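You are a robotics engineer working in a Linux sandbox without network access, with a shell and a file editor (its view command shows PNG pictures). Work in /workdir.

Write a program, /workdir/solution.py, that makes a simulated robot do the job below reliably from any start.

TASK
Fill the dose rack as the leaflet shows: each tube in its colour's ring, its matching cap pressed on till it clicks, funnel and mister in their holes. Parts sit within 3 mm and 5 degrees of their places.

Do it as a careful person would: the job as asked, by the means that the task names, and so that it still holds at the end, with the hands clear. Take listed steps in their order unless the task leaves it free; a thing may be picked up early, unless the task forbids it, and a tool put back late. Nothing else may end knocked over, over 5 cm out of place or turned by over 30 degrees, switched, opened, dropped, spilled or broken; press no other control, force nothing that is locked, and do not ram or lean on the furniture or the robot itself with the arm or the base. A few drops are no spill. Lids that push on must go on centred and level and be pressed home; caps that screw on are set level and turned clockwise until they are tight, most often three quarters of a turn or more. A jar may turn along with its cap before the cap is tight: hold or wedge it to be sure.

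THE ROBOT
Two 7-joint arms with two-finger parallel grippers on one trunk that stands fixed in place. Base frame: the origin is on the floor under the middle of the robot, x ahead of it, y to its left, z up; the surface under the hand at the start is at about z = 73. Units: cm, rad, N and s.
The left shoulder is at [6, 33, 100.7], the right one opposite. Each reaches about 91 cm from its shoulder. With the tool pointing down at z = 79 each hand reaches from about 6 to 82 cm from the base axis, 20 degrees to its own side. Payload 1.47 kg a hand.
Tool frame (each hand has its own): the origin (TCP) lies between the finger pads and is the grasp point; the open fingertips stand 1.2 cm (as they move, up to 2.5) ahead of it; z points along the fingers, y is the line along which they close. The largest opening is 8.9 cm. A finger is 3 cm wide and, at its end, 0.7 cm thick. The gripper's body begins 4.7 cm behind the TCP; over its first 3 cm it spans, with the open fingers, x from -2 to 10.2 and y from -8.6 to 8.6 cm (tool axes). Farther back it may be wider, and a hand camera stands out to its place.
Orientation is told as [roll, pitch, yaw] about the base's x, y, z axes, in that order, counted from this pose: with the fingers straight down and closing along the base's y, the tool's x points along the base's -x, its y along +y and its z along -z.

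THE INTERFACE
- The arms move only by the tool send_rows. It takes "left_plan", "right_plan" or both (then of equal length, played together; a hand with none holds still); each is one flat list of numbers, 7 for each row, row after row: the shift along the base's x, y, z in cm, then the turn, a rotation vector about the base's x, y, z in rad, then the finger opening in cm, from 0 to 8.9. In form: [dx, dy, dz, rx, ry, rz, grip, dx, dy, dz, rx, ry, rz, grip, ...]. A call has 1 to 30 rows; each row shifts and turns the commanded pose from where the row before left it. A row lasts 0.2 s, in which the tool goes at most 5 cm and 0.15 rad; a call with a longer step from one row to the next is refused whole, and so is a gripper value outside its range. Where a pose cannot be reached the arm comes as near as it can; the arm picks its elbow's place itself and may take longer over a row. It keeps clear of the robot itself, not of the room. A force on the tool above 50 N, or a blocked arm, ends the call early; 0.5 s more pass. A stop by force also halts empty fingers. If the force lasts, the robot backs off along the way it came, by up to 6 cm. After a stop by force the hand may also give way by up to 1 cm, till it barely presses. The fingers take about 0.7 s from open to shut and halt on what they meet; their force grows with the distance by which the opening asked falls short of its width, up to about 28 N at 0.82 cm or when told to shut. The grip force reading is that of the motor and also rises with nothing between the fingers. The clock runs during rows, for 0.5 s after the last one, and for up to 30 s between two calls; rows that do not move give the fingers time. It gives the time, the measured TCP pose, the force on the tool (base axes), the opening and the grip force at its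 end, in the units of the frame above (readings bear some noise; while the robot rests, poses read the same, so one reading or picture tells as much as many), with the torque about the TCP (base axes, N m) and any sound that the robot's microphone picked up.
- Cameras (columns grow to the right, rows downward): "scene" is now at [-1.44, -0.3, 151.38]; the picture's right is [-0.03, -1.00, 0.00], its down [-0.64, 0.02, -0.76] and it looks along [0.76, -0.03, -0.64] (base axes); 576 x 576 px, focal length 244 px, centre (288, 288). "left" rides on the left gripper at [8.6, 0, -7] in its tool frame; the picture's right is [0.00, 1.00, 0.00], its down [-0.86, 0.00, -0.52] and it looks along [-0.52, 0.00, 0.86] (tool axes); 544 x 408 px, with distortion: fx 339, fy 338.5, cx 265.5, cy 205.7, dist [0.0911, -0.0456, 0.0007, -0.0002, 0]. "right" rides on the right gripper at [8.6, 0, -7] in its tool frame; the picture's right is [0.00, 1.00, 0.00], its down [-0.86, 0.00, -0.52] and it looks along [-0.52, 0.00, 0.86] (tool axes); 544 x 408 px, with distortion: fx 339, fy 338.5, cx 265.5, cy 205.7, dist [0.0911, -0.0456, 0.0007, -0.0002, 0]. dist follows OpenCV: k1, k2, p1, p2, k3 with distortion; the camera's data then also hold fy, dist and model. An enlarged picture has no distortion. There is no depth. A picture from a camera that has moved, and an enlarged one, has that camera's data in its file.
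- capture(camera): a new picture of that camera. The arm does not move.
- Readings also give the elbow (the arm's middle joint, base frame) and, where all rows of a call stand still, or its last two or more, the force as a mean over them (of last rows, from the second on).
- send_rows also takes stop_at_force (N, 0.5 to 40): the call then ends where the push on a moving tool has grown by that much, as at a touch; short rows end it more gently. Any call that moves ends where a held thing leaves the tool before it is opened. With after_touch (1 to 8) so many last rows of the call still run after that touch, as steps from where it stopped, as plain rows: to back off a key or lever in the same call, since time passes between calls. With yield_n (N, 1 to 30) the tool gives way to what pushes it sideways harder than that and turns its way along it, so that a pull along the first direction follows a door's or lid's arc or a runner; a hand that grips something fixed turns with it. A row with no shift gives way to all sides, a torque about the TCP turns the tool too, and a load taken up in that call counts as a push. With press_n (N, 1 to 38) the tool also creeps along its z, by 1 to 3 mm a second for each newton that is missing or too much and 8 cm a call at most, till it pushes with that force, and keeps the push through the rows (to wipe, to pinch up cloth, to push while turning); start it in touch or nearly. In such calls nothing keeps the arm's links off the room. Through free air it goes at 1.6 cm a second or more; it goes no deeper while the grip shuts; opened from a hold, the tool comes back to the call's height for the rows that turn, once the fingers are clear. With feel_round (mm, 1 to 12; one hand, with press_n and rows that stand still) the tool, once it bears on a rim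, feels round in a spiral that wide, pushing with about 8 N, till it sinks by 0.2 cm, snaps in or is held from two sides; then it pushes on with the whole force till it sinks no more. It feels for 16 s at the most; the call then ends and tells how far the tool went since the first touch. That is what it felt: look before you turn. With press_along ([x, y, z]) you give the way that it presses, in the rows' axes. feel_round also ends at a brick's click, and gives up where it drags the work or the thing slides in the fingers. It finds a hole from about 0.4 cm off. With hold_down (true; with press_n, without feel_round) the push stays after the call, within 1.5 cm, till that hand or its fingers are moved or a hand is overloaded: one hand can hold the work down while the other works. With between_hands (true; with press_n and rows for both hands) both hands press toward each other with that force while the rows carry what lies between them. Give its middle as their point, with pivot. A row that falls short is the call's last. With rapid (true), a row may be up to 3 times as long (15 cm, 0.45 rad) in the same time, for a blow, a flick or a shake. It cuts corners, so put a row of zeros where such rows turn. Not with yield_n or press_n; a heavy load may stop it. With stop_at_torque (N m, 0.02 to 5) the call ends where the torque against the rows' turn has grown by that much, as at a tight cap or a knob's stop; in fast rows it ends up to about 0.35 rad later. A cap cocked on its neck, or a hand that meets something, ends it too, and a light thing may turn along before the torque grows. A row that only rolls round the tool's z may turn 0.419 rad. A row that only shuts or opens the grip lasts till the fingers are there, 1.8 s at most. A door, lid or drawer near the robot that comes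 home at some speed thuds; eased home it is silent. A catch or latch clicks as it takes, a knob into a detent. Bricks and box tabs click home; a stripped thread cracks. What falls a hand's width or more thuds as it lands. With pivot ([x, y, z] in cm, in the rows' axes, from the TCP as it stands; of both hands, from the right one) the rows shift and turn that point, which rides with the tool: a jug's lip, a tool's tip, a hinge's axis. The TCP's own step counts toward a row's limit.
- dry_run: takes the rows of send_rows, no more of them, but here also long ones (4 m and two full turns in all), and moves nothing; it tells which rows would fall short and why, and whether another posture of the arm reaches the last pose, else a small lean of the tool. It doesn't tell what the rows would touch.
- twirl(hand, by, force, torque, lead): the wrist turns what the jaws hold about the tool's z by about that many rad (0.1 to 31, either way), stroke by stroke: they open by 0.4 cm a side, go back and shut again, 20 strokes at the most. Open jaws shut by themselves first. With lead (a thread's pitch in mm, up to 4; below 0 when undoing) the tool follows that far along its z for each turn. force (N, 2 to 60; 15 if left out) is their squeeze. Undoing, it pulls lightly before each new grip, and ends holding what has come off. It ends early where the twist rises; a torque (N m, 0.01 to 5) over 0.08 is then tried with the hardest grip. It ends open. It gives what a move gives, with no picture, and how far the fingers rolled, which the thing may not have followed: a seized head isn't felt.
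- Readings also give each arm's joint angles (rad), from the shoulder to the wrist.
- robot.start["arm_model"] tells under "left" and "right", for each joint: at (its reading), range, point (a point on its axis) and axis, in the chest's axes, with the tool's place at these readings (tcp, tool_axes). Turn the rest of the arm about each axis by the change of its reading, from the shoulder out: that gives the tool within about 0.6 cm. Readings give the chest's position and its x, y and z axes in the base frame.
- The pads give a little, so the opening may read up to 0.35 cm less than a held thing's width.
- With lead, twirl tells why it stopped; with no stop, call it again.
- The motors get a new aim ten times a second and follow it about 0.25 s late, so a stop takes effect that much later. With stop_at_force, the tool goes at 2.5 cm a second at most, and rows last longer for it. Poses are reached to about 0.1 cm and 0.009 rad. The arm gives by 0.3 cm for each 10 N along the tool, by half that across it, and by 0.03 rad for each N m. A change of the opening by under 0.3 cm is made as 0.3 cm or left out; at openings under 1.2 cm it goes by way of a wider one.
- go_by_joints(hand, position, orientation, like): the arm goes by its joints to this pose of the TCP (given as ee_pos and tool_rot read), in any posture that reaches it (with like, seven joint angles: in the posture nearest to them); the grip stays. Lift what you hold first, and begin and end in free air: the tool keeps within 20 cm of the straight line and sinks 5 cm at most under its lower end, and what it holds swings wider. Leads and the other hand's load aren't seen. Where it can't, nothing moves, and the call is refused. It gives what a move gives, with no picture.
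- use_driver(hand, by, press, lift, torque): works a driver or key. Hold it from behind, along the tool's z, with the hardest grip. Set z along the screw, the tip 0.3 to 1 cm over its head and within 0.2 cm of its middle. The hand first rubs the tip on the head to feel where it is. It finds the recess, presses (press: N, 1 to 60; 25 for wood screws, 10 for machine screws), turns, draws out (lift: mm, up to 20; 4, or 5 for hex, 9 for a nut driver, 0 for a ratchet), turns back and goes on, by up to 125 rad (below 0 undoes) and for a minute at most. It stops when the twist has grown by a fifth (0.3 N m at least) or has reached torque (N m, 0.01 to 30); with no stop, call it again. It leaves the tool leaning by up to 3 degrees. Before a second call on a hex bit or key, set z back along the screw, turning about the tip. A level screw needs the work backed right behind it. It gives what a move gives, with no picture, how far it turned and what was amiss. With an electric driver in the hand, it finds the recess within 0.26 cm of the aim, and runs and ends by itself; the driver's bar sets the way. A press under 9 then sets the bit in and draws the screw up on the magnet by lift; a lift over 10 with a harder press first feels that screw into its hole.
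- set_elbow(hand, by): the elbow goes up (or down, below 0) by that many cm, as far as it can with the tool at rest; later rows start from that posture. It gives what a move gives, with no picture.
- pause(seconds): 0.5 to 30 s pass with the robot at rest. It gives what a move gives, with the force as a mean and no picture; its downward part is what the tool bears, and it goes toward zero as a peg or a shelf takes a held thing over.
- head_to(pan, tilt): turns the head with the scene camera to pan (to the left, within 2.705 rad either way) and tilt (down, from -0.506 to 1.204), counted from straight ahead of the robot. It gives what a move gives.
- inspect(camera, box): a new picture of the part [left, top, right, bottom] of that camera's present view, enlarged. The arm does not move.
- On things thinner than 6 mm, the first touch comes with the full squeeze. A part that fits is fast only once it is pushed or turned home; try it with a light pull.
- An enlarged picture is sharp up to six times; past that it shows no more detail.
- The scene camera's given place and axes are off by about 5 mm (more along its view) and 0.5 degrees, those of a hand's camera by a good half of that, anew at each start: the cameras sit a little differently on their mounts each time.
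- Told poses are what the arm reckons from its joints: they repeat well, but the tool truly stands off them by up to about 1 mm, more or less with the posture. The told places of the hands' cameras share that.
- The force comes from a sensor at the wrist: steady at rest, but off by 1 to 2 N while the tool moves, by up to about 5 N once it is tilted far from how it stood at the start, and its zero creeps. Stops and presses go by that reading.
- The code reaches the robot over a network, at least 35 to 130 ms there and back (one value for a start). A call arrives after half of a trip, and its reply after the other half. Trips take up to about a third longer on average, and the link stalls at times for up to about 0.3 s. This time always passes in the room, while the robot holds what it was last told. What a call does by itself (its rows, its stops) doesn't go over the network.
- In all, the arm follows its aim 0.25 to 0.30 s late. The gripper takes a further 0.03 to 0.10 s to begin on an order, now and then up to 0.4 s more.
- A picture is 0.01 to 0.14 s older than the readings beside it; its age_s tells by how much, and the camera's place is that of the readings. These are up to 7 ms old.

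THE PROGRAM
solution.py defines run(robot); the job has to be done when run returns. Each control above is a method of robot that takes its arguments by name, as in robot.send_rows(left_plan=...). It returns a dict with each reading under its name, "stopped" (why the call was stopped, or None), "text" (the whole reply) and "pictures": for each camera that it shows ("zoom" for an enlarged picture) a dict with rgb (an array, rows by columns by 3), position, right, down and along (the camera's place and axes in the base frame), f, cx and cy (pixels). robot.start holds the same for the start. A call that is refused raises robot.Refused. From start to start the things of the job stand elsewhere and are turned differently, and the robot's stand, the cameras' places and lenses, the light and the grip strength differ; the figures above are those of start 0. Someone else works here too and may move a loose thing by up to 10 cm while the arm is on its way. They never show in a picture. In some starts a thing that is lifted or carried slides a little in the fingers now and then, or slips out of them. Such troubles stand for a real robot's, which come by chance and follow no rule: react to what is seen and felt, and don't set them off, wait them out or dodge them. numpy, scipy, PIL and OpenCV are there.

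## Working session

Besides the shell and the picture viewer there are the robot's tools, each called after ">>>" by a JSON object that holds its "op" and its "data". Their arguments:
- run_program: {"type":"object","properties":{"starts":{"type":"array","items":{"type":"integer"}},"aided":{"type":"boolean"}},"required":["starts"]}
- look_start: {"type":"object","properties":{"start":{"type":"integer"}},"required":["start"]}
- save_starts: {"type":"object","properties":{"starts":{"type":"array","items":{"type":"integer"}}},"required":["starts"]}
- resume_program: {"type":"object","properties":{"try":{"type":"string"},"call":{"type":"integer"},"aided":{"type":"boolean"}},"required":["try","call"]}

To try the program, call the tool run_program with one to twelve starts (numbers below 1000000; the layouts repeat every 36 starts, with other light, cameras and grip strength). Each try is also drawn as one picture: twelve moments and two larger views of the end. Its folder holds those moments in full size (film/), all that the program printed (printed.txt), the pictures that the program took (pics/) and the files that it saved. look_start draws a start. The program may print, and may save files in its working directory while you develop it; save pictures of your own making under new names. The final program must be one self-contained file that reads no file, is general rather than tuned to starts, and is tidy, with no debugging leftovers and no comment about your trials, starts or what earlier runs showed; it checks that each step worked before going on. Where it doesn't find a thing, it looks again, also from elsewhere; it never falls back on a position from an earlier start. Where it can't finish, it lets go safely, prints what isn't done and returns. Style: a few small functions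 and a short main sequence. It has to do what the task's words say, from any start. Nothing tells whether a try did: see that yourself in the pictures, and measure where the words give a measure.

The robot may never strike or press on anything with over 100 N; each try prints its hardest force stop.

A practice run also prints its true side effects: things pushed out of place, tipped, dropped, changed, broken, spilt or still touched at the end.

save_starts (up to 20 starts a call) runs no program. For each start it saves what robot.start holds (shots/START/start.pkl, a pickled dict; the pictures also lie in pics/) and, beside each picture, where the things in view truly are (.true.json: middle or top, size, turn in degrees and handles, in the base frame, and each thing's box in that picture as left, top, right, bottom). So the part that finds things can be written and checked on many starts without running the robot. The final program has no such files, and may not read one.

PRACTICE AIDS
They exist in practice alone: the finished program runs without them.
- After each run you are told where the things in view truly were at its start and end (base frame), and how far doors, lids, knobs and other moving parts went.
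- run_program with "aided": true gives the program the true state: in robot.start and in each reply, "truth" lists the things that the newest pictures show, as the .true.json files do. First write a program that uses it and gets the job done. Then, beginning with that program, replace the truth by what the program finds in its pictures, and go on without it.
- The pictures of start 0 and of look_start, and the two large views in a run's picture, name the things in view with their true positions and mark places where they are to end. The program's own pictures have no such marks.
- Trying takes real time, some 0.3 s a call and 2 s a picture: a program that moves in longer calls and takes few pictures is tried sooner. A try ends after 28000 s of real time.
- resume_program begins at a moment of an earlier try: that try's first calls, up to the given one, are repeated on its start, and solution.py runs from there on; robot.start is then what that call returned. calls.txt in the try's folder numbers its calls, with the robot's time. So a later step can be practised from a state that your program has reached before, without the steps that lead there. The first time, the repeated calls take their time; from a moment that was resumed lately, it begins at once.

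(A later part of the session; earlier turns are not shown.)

```bash
cd /workdir; wc -l src/*; cat src/00_head* src/10_geometry* src/20_shapes*
```

```text
   56 src/00_head.py
   74 src/10_geometry.py
  168 src/20_shapes.py
  223 src/30_vision.py
   57 src/35_parts.py
  176 src/40_arms.py
   65 src/45_cameras.py
  205 src/50_bench.py
  212 src/60_plan.py
   91 src/70_cell.py
  171 src/80_trips.py
 1498 total
"""Fills the dose rack in the leaflet's order: tubes, caps, mister and funnel.

Things are found by fitting their outlines to pictures. Each trip of a hand is planned from a
fresh survey. A part that no grip can take straight to its place is set down and gripped anew.
Lengths are in cm, angles in rad, forces in N; poses are 4 x 4 matrices in the base frame.
"""
from contextlib import suppress
from dataclasses import dataclass, field

import cv2
import numpy as np
from scipy.optimize import least_squares
from scipy.spatial import cKDTree
from scipy.spatial.transform import Rotation

UP = np.array([0., 0, 1])
TABLE, MAT_THICKNESS = 73., 1.
OVER_LOOSE, OVER_ALL = 83.5, 87.

FINGERS_DOWN = np.diag([-1., 1, -1])
SHOULDER = np.array([6, 33, 100.7])
PARK, PARK_JOINTS = np.array([32., 54, 102]), np.array([-.67, -.5, 0, 2.35, 0, 1.28])
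WIDE, MOST_LEAN = 8.9, .98
GRASP_PLAY, RELEASE_PLAY = 1.3, .8
MOST_TRIPS = 10
HAND_CAMERA = np.array([8.6, 0, -7])
HAND_SIGHT = np.array([-.518, 0, .855])
MOUNT_SPREAD = {"scene": [.5, .5, 1, .009, .009, .009], "left": [.3, .3, .3, .005, .005, .005],
                "right": [.3, .3, .3, .005, .005, .005], "rack": [9, 9, 9, 1, 1, 1]}

BACK_ROW = ("white", "orange", "purple", "green")
FRONT_ROW = ("pink", "blue", "yellow", "red")
STEPS = [[f"{colour} {kind}" for colour in row]
         for row in (BACK_ROW, FRONT_ROW) for kind in ("tube", "cap")] + [["mister"], ["funnel"]]

# The rack's frame lies in the middle of its top face, with x toward the back row.
RACK_HEIGHT, HOLE_DEPTH = 3.5, 2.2
RINGS = {colour: (x, -5.5 + 5.7 * i)
         for x, row in ((3, BACK_ROW), (-3, FRONT_ROW)) for i, colour in enumerate(row)}
PLAIN_HOLES = {"mister": (-3.2, -11.6, 1.19), "funnel": (2.8, -11.6, 1.44)}

# Hue, its tolerance, least and most saturation, least and most brightness (the table has 1).
PAINTS = {
    "red": (3, 7, .5, 1, .5, 9), "orange": (23, 4, .56, 1, .85, 9),
    "yellow": (46, 5, .56, 1, .6, 9), "green": (116, 20, .33, 1, .35, 9),
    "blue": (224, 12, .35, 1, .4, 9), "purple": (278, 16, .33, 1, .35, 9),
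    "pink": (346, 10, .26, .52, .65, 9), "white": (0, 180, 0, .2, .95, 9),
    "amber": (22, 5, .4, 1, .35, 1.3), "black": (0, 180, 0, .45, 0, .6),
    "beans": (0, 180, 0, 1, 0, .55), "plug": (0, 180, 0, 1, 0, .55), "glass": (0, 180, 0, 1, 0, 9),
    "metal": (0, 180, 0, .3, .3, 9),
    "mirror": (0, 180, 0, .5, .3, 9), "walnut": (19, 5, .42, .75, .4, 1.1),
    "mat": (33, 4, .33, .55, .6, 9), "paper": (0, 180, 0, .2, 1.25, 9),
}
GLOW = (1.11, 1, .86)


# ---------------------------------------------------------------- geometry

def unit(v):
    return v / np.maximum(np.linalg.norm(v, axis=-1, keepdims=True), 1e-9)


def turn(rotvec):
    rotvec = np.array(rotvec, float)
    return Rotation.from_rotvec(rotvec.reshape(-1, 3)).as_matrix().reshape(rotvec.shape + (3,))


def wrap(angle):
    return (angle + np.pi) % (2 * np.pi) - np.pi


def frame(position=(0, 0, 0), rotation=np.eye(3)):
    """One pose or an array of poses."""
    position = np.asarray(position)
    pose = np.zeros(np.broadcast_shapes(position.shape[:-1], rotation.shape[:-2]) + (4, 4))
    pose[..., :3, :3], pose[..., :3, 3], pose[..., 3, 3] = rotation, position, 1
    return pose


def spins(count):
    """Evenly spaced turns about z."""
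    return frame(rotation=turn(np.outer(np.arange(count) * 2 * np.pi / count, UP)))


def rotate(pose, vectors):
    return np.asarray(vectors) @ np.swapaxes(pose[..., :3, :3], -1, -2)


def apply(pose, points):
    return rotate(pose, points) + (pose[..., None, :3, 3] if pose.ndim > 2 else pose[:3, 3])


def shifted(pose, by):
    return frame(pose[..., :3, 3] + by, pose[..., :3, :3])


def nudged(pose, twist, pivot):
    """The pose shifted by twist[:3] and turned about the pivot by twist[3:]."""
    motion = frame(pivot + twist[..., :3], turn(twist[..., 3:]))
    return motion @ shifted(pose, -pivot)


def angle_between(a, b):
    return np.arccos(np.clip(np.sum(a * b, axis=-1), -1, 1))


def swing(a, b):
    """The rotation vector of the smallest turn from direction a to b."""
    return unit(np.cross(a, b)) * angle_between(a, b)[..., None]


def grid(*ticks):
    return np.stack(np.meshgrid(*ticks, indexing="ij"), -1).reshape(-1, len(ticks)).astype(float)


def steps(low, high, step):
    return np.linspace(low, high, int(np.ceil(abs(high - low) / step - 1e-9)) + 1)


def box_points(xs, ys, zs, step):
    """Points on the faces of a box."""
    points = grid(*(steps(*span, step) for span in (xs, ys, zs)))
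    return points[((points == points.min(0)) | (points == points.max(0))).any(1)]


def circle(radius, z, count):
    a = (np.arange(count) + .5) * 2 * np.pi / count
    return np.column_stack([radius * np.cos(a), radius * np.sin(a), np.full(count, float(z))])


# ---------------------------------------------------------------- shapes
# A shape offers its edges and its painted skin as seen from an eye. Edges run anticlockwise
# round their paint. Both come as points with weights and paints, for many poses at once.

class Lathe:
    """A solid of revolution about z. Profile rows: radius, height, paint up to the next row.

    A clear rim may stand above the profile. Glass shows only edges; beans and plugs show none.
    """

    def __init__(self, *profile, rim=0):
        self.r, self.z = np.array([row[:2] for row in profile], float).T
        paints = [row[2] for row in profile[:-1]]
        self.normals = unit(np.column_stack([np.diff(self.z), -np.diff(self.r)]))
        self.middle = UP * max(self.z.max(), rim) / 2
        self.hull = np.vstack([circle(*self.at(band, share), int(self.at(band, share)[0] * 12) + 1)
                               for band in range(len(paints))
                               for share in np.linspace(0, 1, int(self.length(band) * 2) + 2)])
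        self.hull[self.hull[:, 2] > self.z.max() - .01, 2] = 2 * self.middle[2]
        edges, skin = [], []
        for band, paint in enumerate(paints):
            if paint not in (None, "glass"):
                skin += self.skin_rows(band, paint)
            if paint not in (None, "beans", "plug"):
                edges += self.edge_rows(band, paints)
        self.edge_table, self.skin_table = np.array(edges), np.array(skin)

    def at(self, band, share):
        return [v[band] + share * (v[band + 1] - v[band]) for v in (self.r, self.z)]

    def length(self, band):
        return np.hypot(np.diff(self.r)[band], np.diff(self.z)[band])

    def contains(self, points):
        """Whether points lie well inside."""
        outer = np.argmax(self.z) + 1
        x, y, z = np.moveaxis(points, -1, 0)
        radius = np.interp(z, self.z[:outer], self.r[:outer], 0, 0)
        return (np.hypot(x, y) < radius - .4) & (abs(z - self.middle[2]) < self.middle[2] - .4)

    def skin_rows(self, band, paint):
        """Rows of band, radius, height, azimuth, how squarely it has to be seen, and paint."""
        count = int(self.length(band) * self.at(band, .5)[0] * 16) + 1
        least = .45 if paint == "beans" else .2
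        return [[band, *self.at(band, (i + .5) / count), i * 2.4, least, *PAINTS[paint]] for i in range(count)]

    def edge_rows(self, band, paints):
        """Rows of band, radius, height, azimuth (none on a flank), sense, twin band and paint."""
        rows, paint = [], paints[band]
        for end, sense in ((0, 1), (1, -1)):
            radius, height = self.at(band, end)
            twin = band - sense
            twin = twin if 0 <= twin < len(paints) and paints[twin] == paint != "metal" else -1
            count = int(radius * 20)
            rows += [[band, radius, height, (i + .5) * 2 * np.pi / count, sense, twin] for i in range(count)]
            count = int(self.length(band) * 3) if self.normals[band, 0] > 0 else 0
            rows += [[band, *self.at(band, (i + .5) / count), np.nan, sense, -1] for i in range(count)]
        return [[*row, *PAINTS[paint]] for row in rows]

    def facing(self, poses, eye):
        """The poses spun so that the eye is on their x side, and its x and z there."""
        x, y, z = np.einsum("nji,nj->in", poses[:, :3, :3], eye - poses[:, :3, 3])
        spun = poses @ frame(rotation=turn(np.outer(np.arctan2(y, x), UP)))
        return spun, np.hypot(x, y)[:, None], z[:, None]

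    def exposed(self, points, band, x, z):
        """Whether no other part of the solid lies between these points and the eye."""
        px, py, pz = np.moveaxis(points, -1, 0)

        def gap(t):
            return np.hypot(px + t * (x - px), py * (1 - t))

        top = np.argmax(self.z)
        t = (py ** 2 - px * (x - px)) / ((x - px) ** 2 + py ** 2 + 1e-9)
        free = (t < 0) | (gap(t) > np.interp(pz + t * (z - pz), self.z[:top + 1], self.r[:top + 1], 0, 0) - .03)
        for radius, height in zip(self.r[1:top + 1], self.z[1:top + 1]):
            t = (height - pz) / (z - pz + 1e-9)
            free &= (t < 1e-4) | (t > 1) | (gap(t) > radius - .03)
        through_mouth = (t > -1e-4) & (gap(t) < self.r[top + 1] + .01)
        return np.where(band > top, through_mouth, free)

    def edges(self, poses, eye, stride=1):
        table = self.edge_table[::stride]
        band, twin = table[:, [0, 5]].T.astype(int)
        radius, height, azimuth, sense = table[:, 1:5].T
        poses, x, z = self.facing(poses, eye)
        radial, axial = self.normals.T
        gain, need = radial * x, radial * self.r[:-1] - axial * (z - self.z[:-1])
        flank, horizon = np.isnan(azimuth), (need / (gain + 1e-9))[:, band]
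        azimuth = np.where(flank, sense * np.arccos(np.clip(horizon, -1, 1)), azimuth)
        cos, sin = np.cos(azimuth), np.sin(azimuth)
        faces, twin_faces = (gain[:, i] * cos > need[:, i] for i in (band, twin))
        points = np.stack([radius * cos, radius * sin, height + 0 * cos], -1)
        shown = np.where(flank, abs(horizon) < 1, faces & ~(twin_faces & (twin >= 0)))
        radial, axial = self.normals[band].T
        along = np.where(flank[:, None], np.stack([-axial * cos, -axial * sin, radial + 0 * cos], -1),
                         np.stack([-sin, cos, 0 * cos], -1)) * sense[:, None]
        return apply(poses, points), rotate(poses, along), shown & self.exposed(points, band, x, z), table[:, 6:]

    def skin(self, poses, eye, stride=1):
        table = self.skin_table[::stride]
        band, (radius, height, azimuth, least) = table[:, 0].astype(int), table[:, 1:5].T
        radial, axial = self.normals[band].T
        poses, x, z = self.facing(poses, eye)
        local = np.column_stack([radius * np.cos(azimuth), radius * np.sin(azimuth), height])
        normals = rotate(poses, np.column_stack([radial * np.cos(azimuth), radial * np.sin(azimuth), axial]))
        points = apply(poses, local)
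        weights = np.maximum(np.sum(normals * unit(eye - points), -1) - least, 0) / (1 - least)
        return points, weights * self.exposed(local, band, x, z), table[:, 5:]


class Board:
    """A slab below the plane z = 0, with a painted face that may have rings and holes."""

    def __init__(self, size, paint, rings=(), holes=()):
        x, y, thickness = size[0] / 2, size[1] / 2, size[2]
        self.half, self.middle = np.array([x, y]), np.zeros(3)
        self.hull = box_points((-x, x), (-y, y), (-thickness, 0), .6)
        corners = np.array([[x, -y, 0], [x, y, 0], [-x, y, 0], [-x, -y, 0], [x, -y, 0]])
        edges = [[*point, *unit(b - a), *PAINTS[paint]] for a, b in zip(corners, corners[1:])
                 for point in np.linspace(a, b, 26)[1:-1]]
        face = grid(np.linspace(-x, x, 11)[1:-1], np.linspace(-y, y, 11)[1:-1], [0])
        skin = []
        for *centre, radius in holes:
            edges += self.round_edge(centre, radius, -1, paint)
            face = face[np.linalg.norm(face[:, :2] - centre, axis=1) > radius + .7]
        for colour, centre in rings:
            edges += self.round_edge(centre, 1.89, -1, colour) + self.round_edge(centre, 2.33, 1, colour)
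            skin += [[*point, *PAINTS[colour]] for point in circle(2.1, 0, 11) + [*centre, 0]]
            face = face[np.linalg.norm(face[:, :2] - centre, axis=1) > 2.6]
        self.edge_table = np.array(edges)
        self.skin_table = np.array(skin + [[*point, *PAINTS[paint]] for point in face])

    @staticmethod
    def round_edge(centre, radius, sense, paint):
        return [[*(radius * way + [*centre, 0]), *(sense * np.cross(UP, way)), *PAINTS[paint]]
                for way in circle(1, 0, 23)]

    def edges(self, poses, eye, stride=1):
        table = self.edge_table[::stride]
        shown = np.ones((len(poses), len(table)), bool)
        return apply(poses, table[:, :3]), rotate(poses, table[:, 3:6]), shown, table[:, 6:]

    def skin(self, poses, eye, stride=1):
        table = self.skin_table[::stride]
        return apply(poses, table[:, :3]), np.ones((len(poses), len(table))), table[:, 3:]


def tube_shape(colour):
    return Lathe((0, 0, None), (1.8, 0, None), (1.8, .8, "beans"), (1.8, 4.3, colour),
                 (1.8, 8.1, "glass"), (0, 8.1), rim=8.4)


def cap_shape(colour):
    return Lathe((0, 0, "plug"), (1.57, 0, None), (1.57, .72, colour), (1.94, .72, colour),
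                 (1.94, 1.92, colour), (1.82, 2.03, colour), (.44, 2.03, "black"), (0, 2.03))


FUNNEL = Lathe((0, 0, None), (1.1, 0, "metal"), (1.35, 0, "mirror"), (1.35, 2.55, "mirror"), (2.8, 4.6, "metal"),
               (2.8, 5.67, "metal"), (2.56, 5.67, None), (2.56, 4.6, "metal"), (1.1, 2.55, None), (0, 2.55))
MISTER = Lathe((0, 0, "amber"), (1.08, 0, "amber"), (1.08, 5, "amber"), (.8, 5.15, "black"),
               (.8, 6.35, "black"), (.59, 6.35, "black"), (.59, 7.52, "black"), (0, 7.52))
RACK = Board((12.4, 30, RACK_HEIGHT), "walnut", RINGS.items(), PLAIN_HOLES.values())
MAT = Board((32.4, 84, MAT_THICKNESS), "mat")
MAT_STUDS = np.vstack([circle(r, 1.3, 24) + [.5, y, 0] for r in (1, 2) for y in (-37.5, 37.5)])
LEAFLET = Board((30.6, 43, .6), "paper")
```

```bash
cd /workdir; cat src/30_vision* src/35_parts*
```

```text
# ---------------------------------------------------------------- vision

def ramp(value, low, high, soft):
    return np.clip(np.minimum(value - low, high - value) / soft + 1, 0, 1)


def likeness(rgb, paint, shade=1):
    """How well colours match paints, from 0 to 1. Shade may dim them, and tint them with the mat's glow."""
    hue, slack, least_sat, most_sat, least, most = np.moveaxis(np.asarray(paint, np.float32), -1, 0)
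    best = 0
    for light in [1, np.float32(GLOW)][:1 + (shade < .5)]:
        hsv = cv2.cvtColor((rgb / light).reshape(1, -1, 3), cv2.COLOR_RGB2HSV).reshape(rgb.shape)
        best = np.maximum(best, ramp((hsv[..., 0] - hue + 180) % 360 - 180, -slack, slack, 7)
                          * ramp(hsv[..., 1], least_sat, most_sat, .12)
                          * ramp(hsv[..., 2], least * shade, most, .25 * shade))
    return best


class View:
    """An undistorted picture with its camera's pose and colours corrected."""

    def __init__(self, camera, picture, mount, grey):
        self.camera, self.fingers, self.shade = camera, [], 1
        axes = np.column_stack([picture[key] for key in ("right", "down", "along")])
        self.told = frame(picture["position"], Rotation.from_matrix(axes).as_matrix())
        self.pose = self.told @ mount
        self.f, self.centre = picture["f"], np.array([picture["cx"], picture["cy"]]) - .5
        self.rgb = cv2.GaussianBlur((picture["rgb"] / grey).astype(np.float32), (0, 0), .6)
        self.size = np.array(self.rgb.shape[1::-1])
        self.depths = np.full(self.size[::-1] // 4 + 1, np.inf, np.float32)
        self.steps = np.hypot(*(np.linalg.norm(cv2.Sobel(self.rgb, -1, d, 1 - d), axis=2) for d in (0, 1)))

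    @property
    def eye(self):
        return self.pose[:3, 3]

    def project(self, points):
        local = (points - self.eye) @ self.pose[:3, :3]
        depth = np.maximum(local[..., 2], .1)
        return local[..., :2] * (self.f / depth)[..., None] + self.centre, depth

    def on_level(self, pixels, z):
        rays = rotate(self.pose, np.column_stack([(pixels - self.centre) / self.f, np.ones(len(pixels))]))
        return self.eye + rays * ((z - self.eye[2]) / np.minimum(rays[:, 2], -1e-3))[:, None]

    def sample(self, pixels, image=None):
        image = self.rgb if image is None else image
        count = pixels.size // 2
        where = np.resize(pixels.astype(np.float32), (count // 512 + 1, 512, 2))
        values = cv2.remap(image, where, None, cv2.INTER_LINEAR, borderMode=cv2.BORDER_REPLICATE)
        return values.reshape(where.size // 2, -1)[:count].reshape(pixels.shape[:-1] + image.shape[2:])

    def inside(self, pixels):
        return ((pixels > 3) & (pixels < self.size - 4)).all(-1)

    def screen(self, clouds):
        """Notes the point clouds of things that may hide what is sought."""
        self.depths[:] = np.inf
        for cloud in clouds:
            pixels, depth = self.project(cloud)
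            keep = self.inside(pixels) & (depth > 2)
            if keep.any():
                layer = np.full_like(self.depths, np.inf)
                np.minimum.at(layer, tuple((pixels[keep] // 4).astype(int).T[::-1]), depth[keep])
                width = int(.07 * self.f / np.median(depth[keep]) + .9) * 2 + 1
                self.depths = np.minimum(self.depths, cv2.erode(layer, np.ones((width, width))))

    def sees(self, pixels, depth):
        u, v = np.moveaxis(np.clip(pixels, 0, self.size - 1).astype(int) // 4, -1, 0)
        return self.inside(pixels) & (depth < self.depths[v, u] + .9)

    def busy(self, width):
        """The strongest colour step within so many pixels of each pixel, from 0 to 1."""
        size = (int(width) * 2 + 1,) * 2
        return cv2.blur(cv2.dilate(self.steps / (self.steps + .4), np.ones(size)), size)

    def stands_out(self, pixels, scale):
        """Whether pixels lie on or by something unlike its surroundings; scale is pixels per cm."""
        small = cv2.convertScaleAbs(cv2.resize(self.rgb, None, fx=.25, fy=.25, interpolation=cv2.INTER_AREA), alpha=100)
        odd = cv2.absdiff(small, cv2.medianBlur(small, int(1.5 * scale) * 2 + 1)).max(2)
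        return self.sample(pixels / 4, cv2.dilate(odd, np.ones((int(.3 * scale) * 2 + 1,) * 2))) > 22


@dataclass
class Matches:
    """Where the edges of a shape were met in a picture, for each of several poses."""
    points: np.ndarray
    normals: np.ndarray
    offsets: np.ndarray
    quality: np.ndarray
    shown: np.ndarray
    seen: np.ndarray
    slack: np.ndarray

    @property
    def merit(self):
        return self.quality / (1 + (self.offsets / self.slack) ** 4)


def match_edges(view, shape, poses, reach):
    """Seeks across each edge, about `reach` cm either way, for a step that leaves its paint."""
    points, along, shown, paint = shape.edges(poses, view.eye)
    pixels, depth = view.project(points)
    tangents = unit(view.project(points + .01 * along)[0] - pixels)
    normals = tangents[..., ::-1] * [-1, 1]
    slack = np.maximum(reach * view.f / depth, 1.5)
    pitch = np.maximum(slack / 8, .8)
    taps = np.arange(-11, 12) * pitch[..., None]
    lines = pixels[..., None, :] + taps[..., None] * normals[..., None, :]
    aside = 1.5 * (pitch[..., None] * tangents)[..., None, :]
    ahead, behind = view.sample(lines + aside), view.sample(lines - aside)
    rgb = (ahead + behind + view.sample(lines)) / 3
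    rise = np.linalg.norm(rgb[..., 2:, :] - rgb[..., :-2, :], axis=-1)
    before, here, after = rise[..., 1:-3], rise[..., 2:-2], rise[..., 3:-1]
    askew = np.linalg.norm(ahead - behind, axis=-1)[..., 3:-3]
    painted = likeness(rgb, paint[:, None], view.shade)
    quality = (here ** 2 / (here ** 2 + askew ** 2 + (.05 * view.shade) ** 2) * (here >= np.maximum(before, after))
               * np.maximum(painted[..., 1:-5], painted[..., :-6])
               * (1 - .4 * painted[..., 6:] * (paint[:, 1:2] < 90)))
    offsets = taps[..., 3:-3] + pitch[..., None] * np.clip(
        (after - before) / np.maximum(4 * here - 2 * before - 2 * after, 1e-6), -.5, .5)
    best = np.argmax(quality / (1 + (offsets / slack[..., None]) ** 2), -1)[..., None]
    offsets, quality = (np.take_along_axis(v, best, -1)[..., 0] for v in (offsets, quality))
    seen = shown & view.sees(pixels, depth)
    return Matches(points, normals, offsets, quality * seen, shown, seen, slack)


def slopes_of(view, found, pivots):
    """How the matched edges move across themselves, in pixels, with a twist about the pivots."""
    pixels = view.project(found.points)[0]
    slopes = np.stack([np.sum((view.project(found.points + d)[0] - pixels) * found.normals, -1)
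                       for d in np.eye(3) * .01], -1) / .01
    return np.concatenate([slopes, np.cross(found.points - pivots, slopes)], -1)


def fit(views, shape, poses, spread, axes=np.eye(3), reaches=(.9, .5, .3, .15, .08)):
    """Draws poses onto the edges in pictures. Spread: the likely shift and turn along the axes."""
    basis = np.kron(np.eye(2), axes) * spread
    moved = np.zeros((len(poses), 6, 1))
    for reach in reaches:
        pivots = apply(poses, [shape.middle])
        found = [match_edges(view, shape, poses, reach) for view in views]
        slopes = np.hstack([slopes_of(view, f, pivots) for view, f in zip(views, found)]) @ basis
        offsets, quality, slack = (np.hstack(v)[..., None]
                                   for v in zip(*((f.offsets, f.quality, f.slack) for f in found)))
        misses = offsets
        for scale in (1, .5, .33):
            pull = np.swapaxes(slopes * quality / ((scale * slack) ** 2 + misses ** 2), 1, 2)
            step = np.linalg.solve(pull @ slopes + np.eye(6), pull @ offsets - moved)
            misses = offsets - slopes @ step
        moved += step
        poses = nudged(poses, step[..., 0] @ basis.T, pivots[:, 0])
    return poses


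def mean_seen(*samples):
    """The mean of what pictures show, from (values, seen, shown) for each; a mostly hidden thing earns less."""
    earned, seen, shown = np.moveaxis([[np.sum(values * seen, -1), seen.sum(-1), shown.sum(-1)]
                                       for values, seen, shown in samples], 1, 0)
    return earned.sum(0) / np.maximum(np.maximum(seen.sum(0), .35 * shown.max(0)), 1e-6)


def skin_samples(view, shape, poses, stride=1):
    points, weights, paint = shape.skin(poses, view.eye, stride)
    pixels, depth = view.project(points)
    return likeness(view.sample(pixels), paint, view.shade), weights * view.sees(pixels, depth), weights


def edge_samples(view, shape, poses):
    """Edge points that crowd on one spot of the picture share their weight."""
    found = match_edges(view, shape, poses, .08)
    crowds = [cKDTree(pixels[shown]).query_ball_point(pixels, .2 * view.f / depth, return_length=True)
              for pixels, depth, shown in zip(*view.project(found.points), found.shown)]
    weights = 1 / np.maximum(crowds, 1)
    return found.merit, found.seen * weights, found.shown * weights


def score(views, shape, poses):
    """How well poses explain pictures (0 to 1), and the most of a thing that any of them has in sight."""
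    edges = [edge_samples(view, shape, poses) for view in views]
    skins = [skin_samples(view, shape, poses) for view in views]
    sights = [[seen.sum(-1) / np.maximum(shown.sum(-1), 3) for _, seen, shown in some] for some in (edges, skins)]
    return mean_seen(*edges) * mean_seen(*skins), np.min(sights, 0).max(0)


def agreement(view, shape, poses):
    """The share of the edges in sight that lie where they should; a half if none is in sight."""
    found = match_edges(view, shape, poses, .08)
    return (found.merit.sum(-1) + 2) / (found.seen.sum(-1) + 4)


def outline_score(view, shape, poses, busy):
    points, _, shown, _ = shape.edges(poses, view.eye, 5)
    pixels, depth = view.project(points)
    return mean_seen((view.sample(pixels, busy), shown & view.sees(pixels, depth), shown))


def chunks(poses):
    return np.array_split(poses, len(poses) // 1000 + 1)


def promising(view, shape, poses, keep):
    """A few distinct poses out of many, by a rough comparison with a picture."""
    if len(poses) <= keep:
        return poses
    skin = np.concatenate([mean_seen(skin_samples(view, shape, some, 3)) for some in chunks(poses)])
    order = np.argsort(-skin)[:max(min(np.sum(skin > .7 * skin.max()), 20000), 500)]
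    poses = poses[order]
    busy = view.busy(.15 * view.f / np.median(view.project(poses[:, :3, 3])[1]))
    rough = skin[order] * np.concatenate([outline_score(view, shape, some, busy) for some in chunks(poses)]) ** 2
    places, chosen = apply(poses, shape.hull[[0, -1]]), []
    for _ in range(keep):
        chosen.append(np.argmax(rough))
        rough *= np.minimum(np.linalg.norm(places - places[chosen[-1]], axis=-1).max(1) / 2, 1) ** .2
    return poses[chosen]


def best_fit(views, shape, poses, spread, axes=np.eye(3)):
    poses = fit(views, shape, poses, spread, axes)
    scores = score(views, shape, poses)[0]
    return poses[np.argmax(scores)], scores.max()


# ---------------------------------------------------------------- parts

@dataclass(eq=False)
class Part:
    name: str
    shape: Lathe
    paint: str
    mark: float             # the height of the middle of that paint
    band: tuple             # the radius where it is gripped, and the heights between which
    tilts: tuple            # of its axis, at rest
    slot: np.ndarray        # its place in the rack's frame
    sunk: float             # how far it goes into that place
    pose: np.ndarray = None
    placed: bool = False
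    trips: int = 0
    searches: int = 0
    failures: list = field(default_factory=list)

    @property
    def is_cap(self):
        return self.name.endswith("cap")

    @property
    def cloud(self):
        return apply(self.pose, self.shape.hull)

    @property
    def centre(self):
        return apply(self.pose, self.shape.middle)

    @property
    def unrest(self):
        """How far its true pose may be from a resting one: caps often lean on the mat's edge."""
        return [1, 1, .3, .3, .3, .3] if self.is_cap else [1, 1, .2, .06, .06, .3]

    def rests(self, tilt, headings):
        """Poses in which it rests on the plane z = 0 with its middle over the origin."""
        poses = spins(headings if 0 < tilt < 3 else 1) @ frame(rotation=turn([0, tilt, 0]))
        feet = -apply(poses, [self.shape.middle])[:, 0]
        feet[:, 2] = -apply(poses, self.shape.hull)[..., 2].min(1)
        return shifted(poses, feet)


def all_parts():
    lying, over = np.pi / 2, np.pi
    parts = []
    for colour, (x, y) in RINGS.items():
        parts += [Part(f"{colour} tube", tube_shape(colour), colour, 6.2, (1.8, 0, 8.4), (0, lying),
                       frame([x, y, -HOLE_DEPTH]), HOLE_DEPTH),
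                  Part(f"{colour} cap", cap_shape(colour), colour, 1.5, (1.94, .72, 2), (0, lying, over),
                       frame([x, y, 7.7 - HOLE_DEPTH]), .7)]
    slots = {name: frame([x, y, -HOLE_DEPTH]) for name, (x, y, _) in PLAIN_HOLES.items()}
    parts += [Part("mister", MISTER, "amber", 2.4, (1.08, 0, 5), (0, lying), slots["mister"], HOLE_DEPTH),
              Part("funnel", FUNNEL, "metal", 4.6, (2.8, 4.6, 5.67), (0, 1.265, over), slots["funnel"], HOLE_DEPTH)]
    return {part.name: part for part in parts}
```

```bash
cd /workdir; cat src/40_arms* src/45_cameras*
```

```text
# ---------------------------------------------------------------- arms

def tool_frame(position, lean, yaw):
    """The tool turned by yaw from the fingers-down pose, then leant by a rotation vector."""
    return frame(position, turn(lean) @ turn(np.multiply.outer(yaw, UP)) @ FINGERS_DOWN)


def lean_and_yaw(pose):
    lean = swing(-UP, pose[:3, 2])
    y = turn(-lean) @ pose[:3, 1]
    return lean, np.arctan2(-y[0], y[1])


def fingertip(opening):
    """How far the fingertips stand ahead of the TCP."""
    return np.interp(opening, [2.2, 3.6, 4.6, 5.5, 7, 8.9], [2.5, 2.44, 2.35, 2.2, 1.9, 1.25])


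def finger_points(opening, tip, step):
    inner = opening / 2
    finger = np.vstack([box_points((-1.55, 1.55), (inner, inner + .7), (tip - 4.2, tip), step),
                        box_points((-.85, .85), (inner + .7, inner + 1.4), (tip - 4.2, tip - .85), step),
                        box_points((-2, 2), (inner, inner + 1.8), (tip - 6, tip - 4.2), step),
                        box_points((-1, 1), (inner + 1.8, inner + 3.4), (tip - 7.5, tip - 5.6), step),
                        box_points((-1, 1), (inner + 3.4, inner + 5), (tip - 9, tip - 7.2), step)])
    return np.vstack([finger, finger * [1, -1, 1]])


def gripper_points(opening, tip):
    return np.vstack([finger_points(opening, tip, 1.7),
                      box_points((-2.2, 2.2), (-5.2, 5.2), (-4.7, -4.7), 2.3),
                      box_points((-3.9, 3.9), (-5.2, 5.2), (-16, -7.7), 2.9),
                      box_points((7.6, 11.3), (-1.4, 1.4), (-10.5, -6.8), 1.9),
                      [[5.5, 0, -10.5]], circle(4.6, -20, 10), circle(4.6, -25, 10)])


def way_out(tool):
    """The steepest direction in which a part slips out between the open fingers."""
    return unit(UP - tool[..., 2, 1:2] * tool[..., :3, 1])


def raised(tools, points, level):
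    """Tool poses drawn up, where need be, till none of the tool's points is below a level."""
    way = way_out(tools)
    short = np.maximum(level - apply(tools, points)[..., 2].min(-1), 0)
    return shifted(tools, way * (short / way[..., 2])[..., None])


class Arm:
    """One arm, moved in straight lines with the wrist kept off its end stop."""

    def __init__(self, robot, readings, side):
        self.robot, self.readings, self.side = robot, readings, side
        self.sign = 1 if side == "left" else -1
        self.shoulder = SHOULDER * [1, self.sign, 1]
        self.grip = min(self.opening, WIDE)
        self.load, self.sounds = np.empty((0, 3)), ""

    @property
    def pose(self):
        angles = self.readings[self.side + "_tool_rot"]
        rotation = Rotation.from_euler("xyz", angles).as_matrix() @ FINGERS_DOWN
        return frame(self.readings[self.side + "_ee_pos"], rotation)

    @property
    def opening(self):
        return self.readings[self.side + "_opening"]

    @property
    def force(self):
        return np.array(self.readings[self.side + "_ft_force"])

    @property
    def points(self):
        """The gripper and its load, in the tool's frame."""
        width = max(self.opening, self.grip)
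        return np.vstack([gripper_points(width, fingertip(min(width, self.grip or width))), self.load])

    def posture(self, poses):
        """With the elbow up: the wrist's place, the forearm's way, the wrist's bend and its roll."""
        x, y, z, tcp = np.moveaxis(poses[..., :3, :], -1, 0)
        hub = tcp - 24.7 * z
        forearm = (hub - self.shoulder) * [1, 1, 0]
        for _ in range(3):
            outward = unit(np.cross(np.cross(z, forearm), z))
            wrist = hub - 7.6 * outward
            away = wrist - self.shoulder
            span = np.linalg.norm(away, axis=-1, keepdims=True)
            dip = np.arccos(np.clip((span ** 2 + 35.1 ** 2 - 29.8 ** 2) / (70.2 * span), -1, 1)) + .22
            forearm = unit(away) * np.cos(dip) + unit(np.cross(away, np.cross(away, UP))) * np.sin(dip)
        roll = np.arctan2(np.sum(outward * y, -1), np.sum(outward * x, -1))
        return wrist, forearm, angle_between(forearm, z) * np.sign(np.sum(outward * unit(away), -1)), roll

    def strain(self, poses):
        """How awkward poses are for this arm; infinite where they are out of its range."""
        wrist, _, bend, roll = self.posture(poses)
        span = np.linalg.norm(wrist - self.shoulder, axis=-1)
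        lean = angle_between(poses[..., :3, 2], -UP)
        shares = np.array([(span - 59) / 5.5, (42 - span) / 12, (.7 - bend) / .45, (bend - 1.7) / .7,
                           (abs(roll) - 1.9) / .8, lean / MOST_LEAN, (30 - wrist[..., 0]) / 14])
        return np.where(shares.max(0) > 1, np.inf, np.sum(np.maximum(shares, 0) ** 2, 0))

    def bearing(self, pose):
        away = pose[:3, 3] - self.shoulder
        return np.arctan2(away[1], away[0])

    def wound_yaw(self, pose, roll):
        """The yaw of a pose, counted on from the middle of the wrist's range."""
        rough = self.bearing(pose) + np.pi + roll
        return rough + wrap(lean_and_yaw(pose)[1] - rough)

    def path(self, goals, speed=4, start=None):
        """A pose for each row on the way through the goals, each leg eased in and out."""
        joint = self.sign * self.readings[self.side + "_joint angles"][6]
        corners = [(self.pose, joint)] if start is None else [(start, self.posture(start)[3])]
        for goal in goals:
            last, roll = corners[-1]
            same_way = np.allclose(goal[:3, :3], last[:3, :3], atol=.15)
            corners.append((goal, roll if same_way else self.posture(goal)[3]))
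        corners = np.array([[*pose[:3, 3], *lean_and_yaw(pose)[0], self.wound_yaw(pose, roll)]
                            for pose, roll in corners])
        rows = [corners[:1]]
        for a, b in zip(corners, corners[1:]):
            angle = np.linalg.norm((b - a)[3:6]) * 1.15 + abs(b[6] - a[6])
            count = int(max(np.linalg.norm((b - a)[:3]) / speed, angle / .145) + .999)
            strides = np.r_[.5, np.ones(count - 1), .5, 0] if count > 1 else np.ones(count)
            rows.append(a + np.outer(np.cumsum(strides) / strides.sum(), b - a))
        rows = np.vstack(rows)
        return tool_frame(rows[:, :3], rows[:, 3:6], rows[:, 6])

    def rows(self, path):
        turns = Rotation.from_matrix(path[1:, :3, :3] @ np.swapaxes(path[:-1, :3, :3], 1, 2)).as_rotvec()
        return np.column_stack([np.diff(path[:, :3, 3], axis=0), turns, np.full(len(turns), self.grip)])

    def can_follow(self, goals):
        path = self.path(goals)
        rows = self.rows(path[np.linspace(0, len(path) - 1, min(len(path), 31)).round().astype(int)])
        try:
            reply = self.robot.dry_run(**{self.side + "_plan": rows.ravel().tolist()})
        except self.robot.Refused:
            return False
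        return "fall short" not in reply["text"]

    def send(self, rows, **options):
        """Plays rows; True if they ran to their end."""
        for first in range(0, len(rows), 30):
            plan = {self.side + "_plan": np.ravel(rows[first:first + 30]).tolist()}
            reply = self.robot.send_rows(**plan, **options)
            self.readings.update(reply)
            self.sounds += " ".join(line for line in reply["text"].splitlines() if line.startswith("heard"))
            if reply["stopped"] or "out of reach" in reply["text"]:
                return False
        return True

    def move(self, *goals, speed=4, **options):
        return self.send(self.rows(self.path(goals, speed)), **options)

        self.grip = opening
        self.send([[0, 0, 0, 0, 0, 0, opening]])

    def unwind(self):
        """At the parking place: brings the elbow back up if it has wandered round the shoulder."""
        *joints, roll = self.readings[self.side + "_joint angles"]
        if abs(joints - PARK_JOINTS).max() > .6:
            with suppress(self.robot.Refused):
                self.readings.update(self.robot.go_by_joints(
                    hand=self.side, position=self.readings[self.side + "_ee_pos"],
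                    orientation=self.readings[self.side + "_tool_rot"], like=[*PARK_JOINTS.tolist(), roll]))

    def park_pose(self):
        place = frame(PARK * [1, self.sign, 1])
        roll = np.clip(self.sign * self.readings[self.side + "_joint angles"][6], -1.5, 1.5)
        return tool_frame(place[:3, 3], np.zeros(3), self.bearing(place) + np.pi + roll)


# ---------------------------------------------------------------- cameras

class Cameras:
    """Takes pictures, and learns how each camera truly sits and how it sees colours."""

    def __init__(self, robot):
        self.robot = robot
        self.mounts = {name: np.eye(4) for name in ("scene", "left", "right")}
        self.greys = {}

    def zoom(self, name, box):
        return self.robot.inspect(camera=name, box=[int(v) for v in box])["pictures"]["zoom"]

    def picture(self, name):
        first = self.robot.start["pictures"][name]
        height, width = first["rgb"].shape[:2]
        if name != "scene":
            return self.zoom(name, [0, 0, width, height])
        side = min(int(.6 * first["f"]), width // 3)
        left, top = (width - 3 * side) // 2, (height - side) // 2
        tiles = [self.zoom(name, [left + i * side, top, left + (i + 1) * side, top + side]) for i in range(3)]
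        return {**tiles[0], "rgb": np.hstack([tile["rgb"] for tile in tiles])}

    def look(self, name, reference=None):
        """A new view. A camera's first one sets its colours: by the table, or by another view."""
        picture = self.picture(name)
        if name not in self.greys:
            raw = View(name, picture, np.eye(4), 1.)
            pixels = grid(*(np.arange(10, size * .6 if reference else size, 10) for size in raw.size))
            spots = raw.on_level(pixels, TABLE)
            if reference:
                theirs = reference.project(spots)[0]
                ratios = (raw.sample(pixels) / (reference.sample(theirs) + 1e-3))[reference.inside(theirs)]
            else:
                ratios = raw.sample(pixels)[(spots[:, 0] < 43) & (abs(spots[:, 1]) < 35)]
            self.greys[name] = np.median(ratios, 0)
        return View(name, picture, self.mounts[name], self.greys[name])

    def calibrate(self, views, racks):
        """Sets the mounts so that all views agree on the rack; gives its pose and the worst misfit."""
        names = list(self.mounts)
        marks = []
        for view, rack in zip(views, racks):
            found = match_edges(view, RACK, rack[None], .1)
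            good = (found.quality[0] > .6) & (RACK.edge_table[:, 6] != PAINTS["walnut"][0])
            normals = found.normals[0, good]
            pixels = view.project(found.points[0, good])[0] + normals * found.offsets[0, good, None]
            marks.append((RACK.edge_table[good, :3], normals, pixels))

        def misses(x):
            twists = x.reshape(4, 6) * [MOUNT_SPREAD[name] for name in names + ["rack"]]
            for name, twist in zip(names, twists):
                self.mounts[name] = frame(twist[:3], turn(twist[3:]))
            rack = nudged(racks[-1], twists[3], racks[-1][:3, 3])
            result = []
            for view, (points, normals, pixels) in zip(views, marks):
                view.pose = view.told @ self.mounts[view.camera]
                result.append(np.sum((view.project(apply(rack, points))[0] - pixels) * normals, 1))
            return rack, result

        solution = least_squares(lambda x: np.concatenate([*misses(x)[1], 2 * x]), np.zeros(24), loss="soft_l1")
        rack, result = misses(solution.x)
        return rack, max(np.median(abs(r)) if len(r) > 30 else np.inf for r in result)
```

```bash
cd /workdir; cat src/50_bench*
```

```text
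# ---------------------------------------------------------------- the bench

def painted_pixels(view, paint, pitch):
    pixels = grid(*(np.arange(4, size - 4, pitch) for size in view.size))
    return pixels[likeness(view.sample(pixels), PAINTS[paint]) > .6]


def on_table(points):
    return (points[:, 0] > 15) & (points[:, 0] < 98) & (abs(points[:, 1]) < 72)


def margin_within(board, pose, points):
    return np.min(board.half - abs(apply(np.linalg.inv(pose), points)[..., :2]), -1)


def distance(shape, a, b):
    """The most by which a point of a shape's axis differs between two poses."""
    ends = [[0, 0, 0], 2 * shape.middle]
    return np.linalg.norm(apply(a, ends) - apply(b, ends), axis=-1).max(-1)


def find_board(view, shape, paint, z, yaws, spread):
    """Seeks a board round the middle of its paint, which other things of that colour may draw aside."""
    points = view.on_level(painted_pixels(view, paint, 6), z)
    points = points[on_table(points)]
    if not len(points):
        return None, 0
    spots = np.median(points, 0) + grid(*(steps(-r, r, 1) for r in 6 + shape.half / 3), [0])
    poses = frame(spots[:, None], turn(np.outer(yaws, UP))).reshape(-1, 4, 4)
    return best_fit([view], shape, promising(view, shape, poses, 20), spread)


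class Bench:
    """What is known of the things on the table."""

    def __init__(self):
        self.parts = all_parts()
        self.rack = self.mat = self.leaflet = None

    def known(self):
        return [part for part in self.parts.values() if part.pose is not None]

    def clouds(self, *without):
        fixed = [apply(pose, shape.hull) for pose, shape in ((self.rack, RACK), (self.leaflet, LEAFLET))
                 if pose is not None and shape not in without]
        return fixed + [part.cloud for part in self.known() if part not in without]

    def level(self, points):
        ground = TABLE + MAT_THICKNESS * (margin_within(MAT, self.mat, points) > 0)
        return np.where(margin_within(RACK, self.rack, points) > 0, self.rack[2, 3], ground)

    def open_ground(self, points):
        """Whether points lie over the table and not in or behind the leaflet."""
        _, across, ahead = apply(np.linalg.inv(self.leaflet), points).T
        return on_table(points) & ((abs(across) > LEAFLET.half[1]) | (ahead > 2))

    def set_rack(self, pose):
        self.rack = pose
        for part in self.parts.values():
            if part.placed:
                part.pose = self.seat(part)

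    def clear_of_leaflet(self, points):
        along, across, ahead = np.moveaxis(apply(np.linalg.inv(self.leaflet), points), -1, 0)
        return ((abs(across) > LEAFLET.half[1] + 3) | (along > LEAFLET.half[0] + 3) | (ahead > 2)).all()

    def pending(self):
        """For each of the leaflet's steps, the parts that can be worked on now."""
        for step in STEPS:
            parts = [self.parts[name] for name in step]
            yield [part for part in parts if part.pose is not None and not part.placed and part.trips < MOST_TRIPS
                   and (self.tube_of(part) is None or self.tube_of(part).placed)]

    def tube_of(self, part):
        return self.parts[part.name.replace("cap", "tube")] if part.is_cap else None

    def seat(self, part):
        return self.rack @ part.slot

    def forget(self, parts):
        for part in parts:
            part.pose, part.placed, part.searches = None, False, 0

    def rack_in(self, view, doubt):
        """The rack's pose by one picture, within about so many cm of where it was, and how well it agrees."""
        view.screen(self.clouds(RACK) + view.fingers)
        ticks = steps(-doubt, doubt, 1) if doubt >= 1 else [0]
        poses = fit([view], RACK, shifted(self.rack, grid(ticks, ticks, [0])),
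                    doubt * np.array([1, 1, .5, .02, .02, .05]))
        shares = agreement(view, RACK, poses)
        return poses[np.argmax(shares)], shares.max()

    def find_rack(self, view):
        view.screen([])
        pose, match = find_board(view, RACK, "walnut", TABLE + MAT_THICKNESS + RACK_HEIGHT,
                                 np.arange(72) * np.pi / 36, [2, 2, .3, .03, .03, .2])
        if match > .1:
            self.set_rack(pose)
        return match > .1 and self.track_rack(view, 1)

    def track_rack(self, view, doubt):
        pose, share = self.rack_in(view, doubt)
        if share > .55 and np.linalg.norm(apply(pose, RACK.hull) - apply(self.rack, RACK.hull), axis=1).max() > .4:
            self.set_rack(pose)
        return share > .55

    def find_mat_and_leaflet(self, view):
        view.screen([])
        self.mat, match = find_board(view, MAT, "mat", TABLE + MAT_THICKNESS, steps(-.12, .12, .03),
                                     [2, 2, .01, 1e-4, 1e-4, .05])
        if match < .2:
            return False
        leaning = self.mat @ frame([27, 0, 12.3], turn([0, -1.05, 0]))
        poses = shifted(leaning, grid(steps(-3, 3, .5), steps(-20, 20, .5), [0]))
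        self.leaflet = best_fit([view], LEAFLET, promising(view, LEAFLET, poses, 40),
                                [2, 2, .1, 1e-3, .03, .03])[0]
        return True

    def guesses(self, view, part):
        """Likely poses of a part anywhere in a picture, however it may rest."""
        scale = view.f / (view.eye[2] - TABLE) * .7
        pixels = painted_pixels(view, part.paint, .6 * scale)
        if part.paint in ("white", "metal"):
            pixels = pixels[view.stands_out(pixels, scale)]
        if part.paint == "metal":
            pixels = pixels[self.open_ground(view.on_level(pixels, TABLE)) & view.sees(pixels, 999)]
        for tilt in part.tilts:
            rests = part.rests(tilt, 16)
            marks = apply(rests, [part.mark * UP])
            spots = view.on_level(pixels, marks[0, 0, 2] + self.rack[2, 3])
            for _ in range(2):
                spots = view.on_level(pixels, marks[0, 0, 2] + np.maximum(self.level(spots), self.mat[2, 3]))
            spots = view.on_level(pixels, marks[0, 0, 2] + self.level(spots))
            spots = spots[self.open_ground(spots) & view.sees(*view.project(spots))]
            yield promising(view, part.shape, shifted(rests[:, None], spots - marks).reshape(-1, 4, 4), 6)

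    def settled(self, part, pose):
        """The nearest pose in which a part rests flat on the ground."""
        axis, centre = pose[:3, 2], apply(pose, part.shape.middle)
        tilt = min(part.tilts, key=lambda tilt: abs(tilt - angle_between(axis, UP)))
        spot = frame([*centre[:2], self.level(centre)], turn(np.arctan2(axis[1], axis[0]) * UP))
        return spot @ part.rests(tilt, 1)[0]

    def clashes(self, part, poses):
        """Whether the part would be inside another one at these poses."""
        clouds = apply(poses, part.shape.hull[::3])
        inside = sum(other.shape.contains(apply(np.linalg.inv(other.pose), clouds))
                     for other in self.known() if other is not part) + np.zeros(clouds.shape[:2])
        return inside.mean(1) > .03

    def refit(self, views, part, poses):
        """The best fit near these poses: flat on the ground, unless the pictures say otherwise."""
        poses = fit(views, part.shape, poses, part.unrest)
        matches = score(views, part.shape, poses)[0] * ~self.clashes(part, poses)
        loose, loose_match = poses[np.argmax(matches)], matches.max()
        flat, match = best_fit(views, part.shape, self.settled(part, loose)[None], [.7, .7, .03, .003, .003, .1])
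        cloud = apply(flat, part.shape.hull)
        possible = np.mean(self.level(cloud) > cloud[:, 2] + .3) < .02 and not self.clashes(part, flat[None])[0]
        return (flat, match) if possible and match > .87 * loose_match else (loose, loose_match)

    def find_part(self, views, part):
        """The pose that best explains the pictures, on the table or fallen into its own place."""
        for view in views:
            view.screen(self.clouds(part) + view.fingers)
        poses = np.vstack([poses for view in views for poses in self.guesses(view, part)])
        loose = self.refit(views, part, poses) if len(poses) else (None, 0)
        seated = best_fit(views, part.shape, self.seat(part)[None], [.05, .05, .05, .005, .005, .005])
        return seated if seated[1] > .9 * loose[1] else loose

    def find_parts(self, views, parts):
        """Finds the plainest first, so that it is known what hides the rest."""
        for least in (.55, .4):
            for part in parts:
                if part.pose is None:
                    pose, match = self.find_part(views, part)
                    if match > least:
                        part.pose = pose
                        part.placed = not part.is_cap and distance(part.shape, pose, self.seat(part)) < .3
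        for part in parts:
            part.searches += part.pose is None

    def confirm(self, view, part):
        """Measures a part by a close view; False if it or something near it is not where it was."""
        view.screen(self.clouds(part) + view.fingers)
        poses = shifted(part.pose, grid([-.7, 0, .7], [-.7, 0, .7], [0]))
        pose, match = self.refit([view], part, poses)
        if match > .2:
            part.pose = pose
        gone = self.gone(view) if match > .2 else [part]
        self.forget(gone)
        return not gone

    def gone(self, view):
        """The parts that a picture should show where they were, and does not."""
        result = []
        for part in self.known():
            if not (part.placed and part.is_cap) and view.inside(view.project(part.centre)[0]):
                view.screen(self.clouds(part) + view.fingers)
                pose = fit([view], part.shape, part.pose[None], np.multiply(part.unrest, .4), reaches=(.5, .2, .1))
                match, sight = score([view], part.shape, pose)
                if sight[0] > .6 and (match[0] < .08 or distance(part.shape, pose[0], part.pose) > 1.2):
                    result.append(part)
        return result
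```

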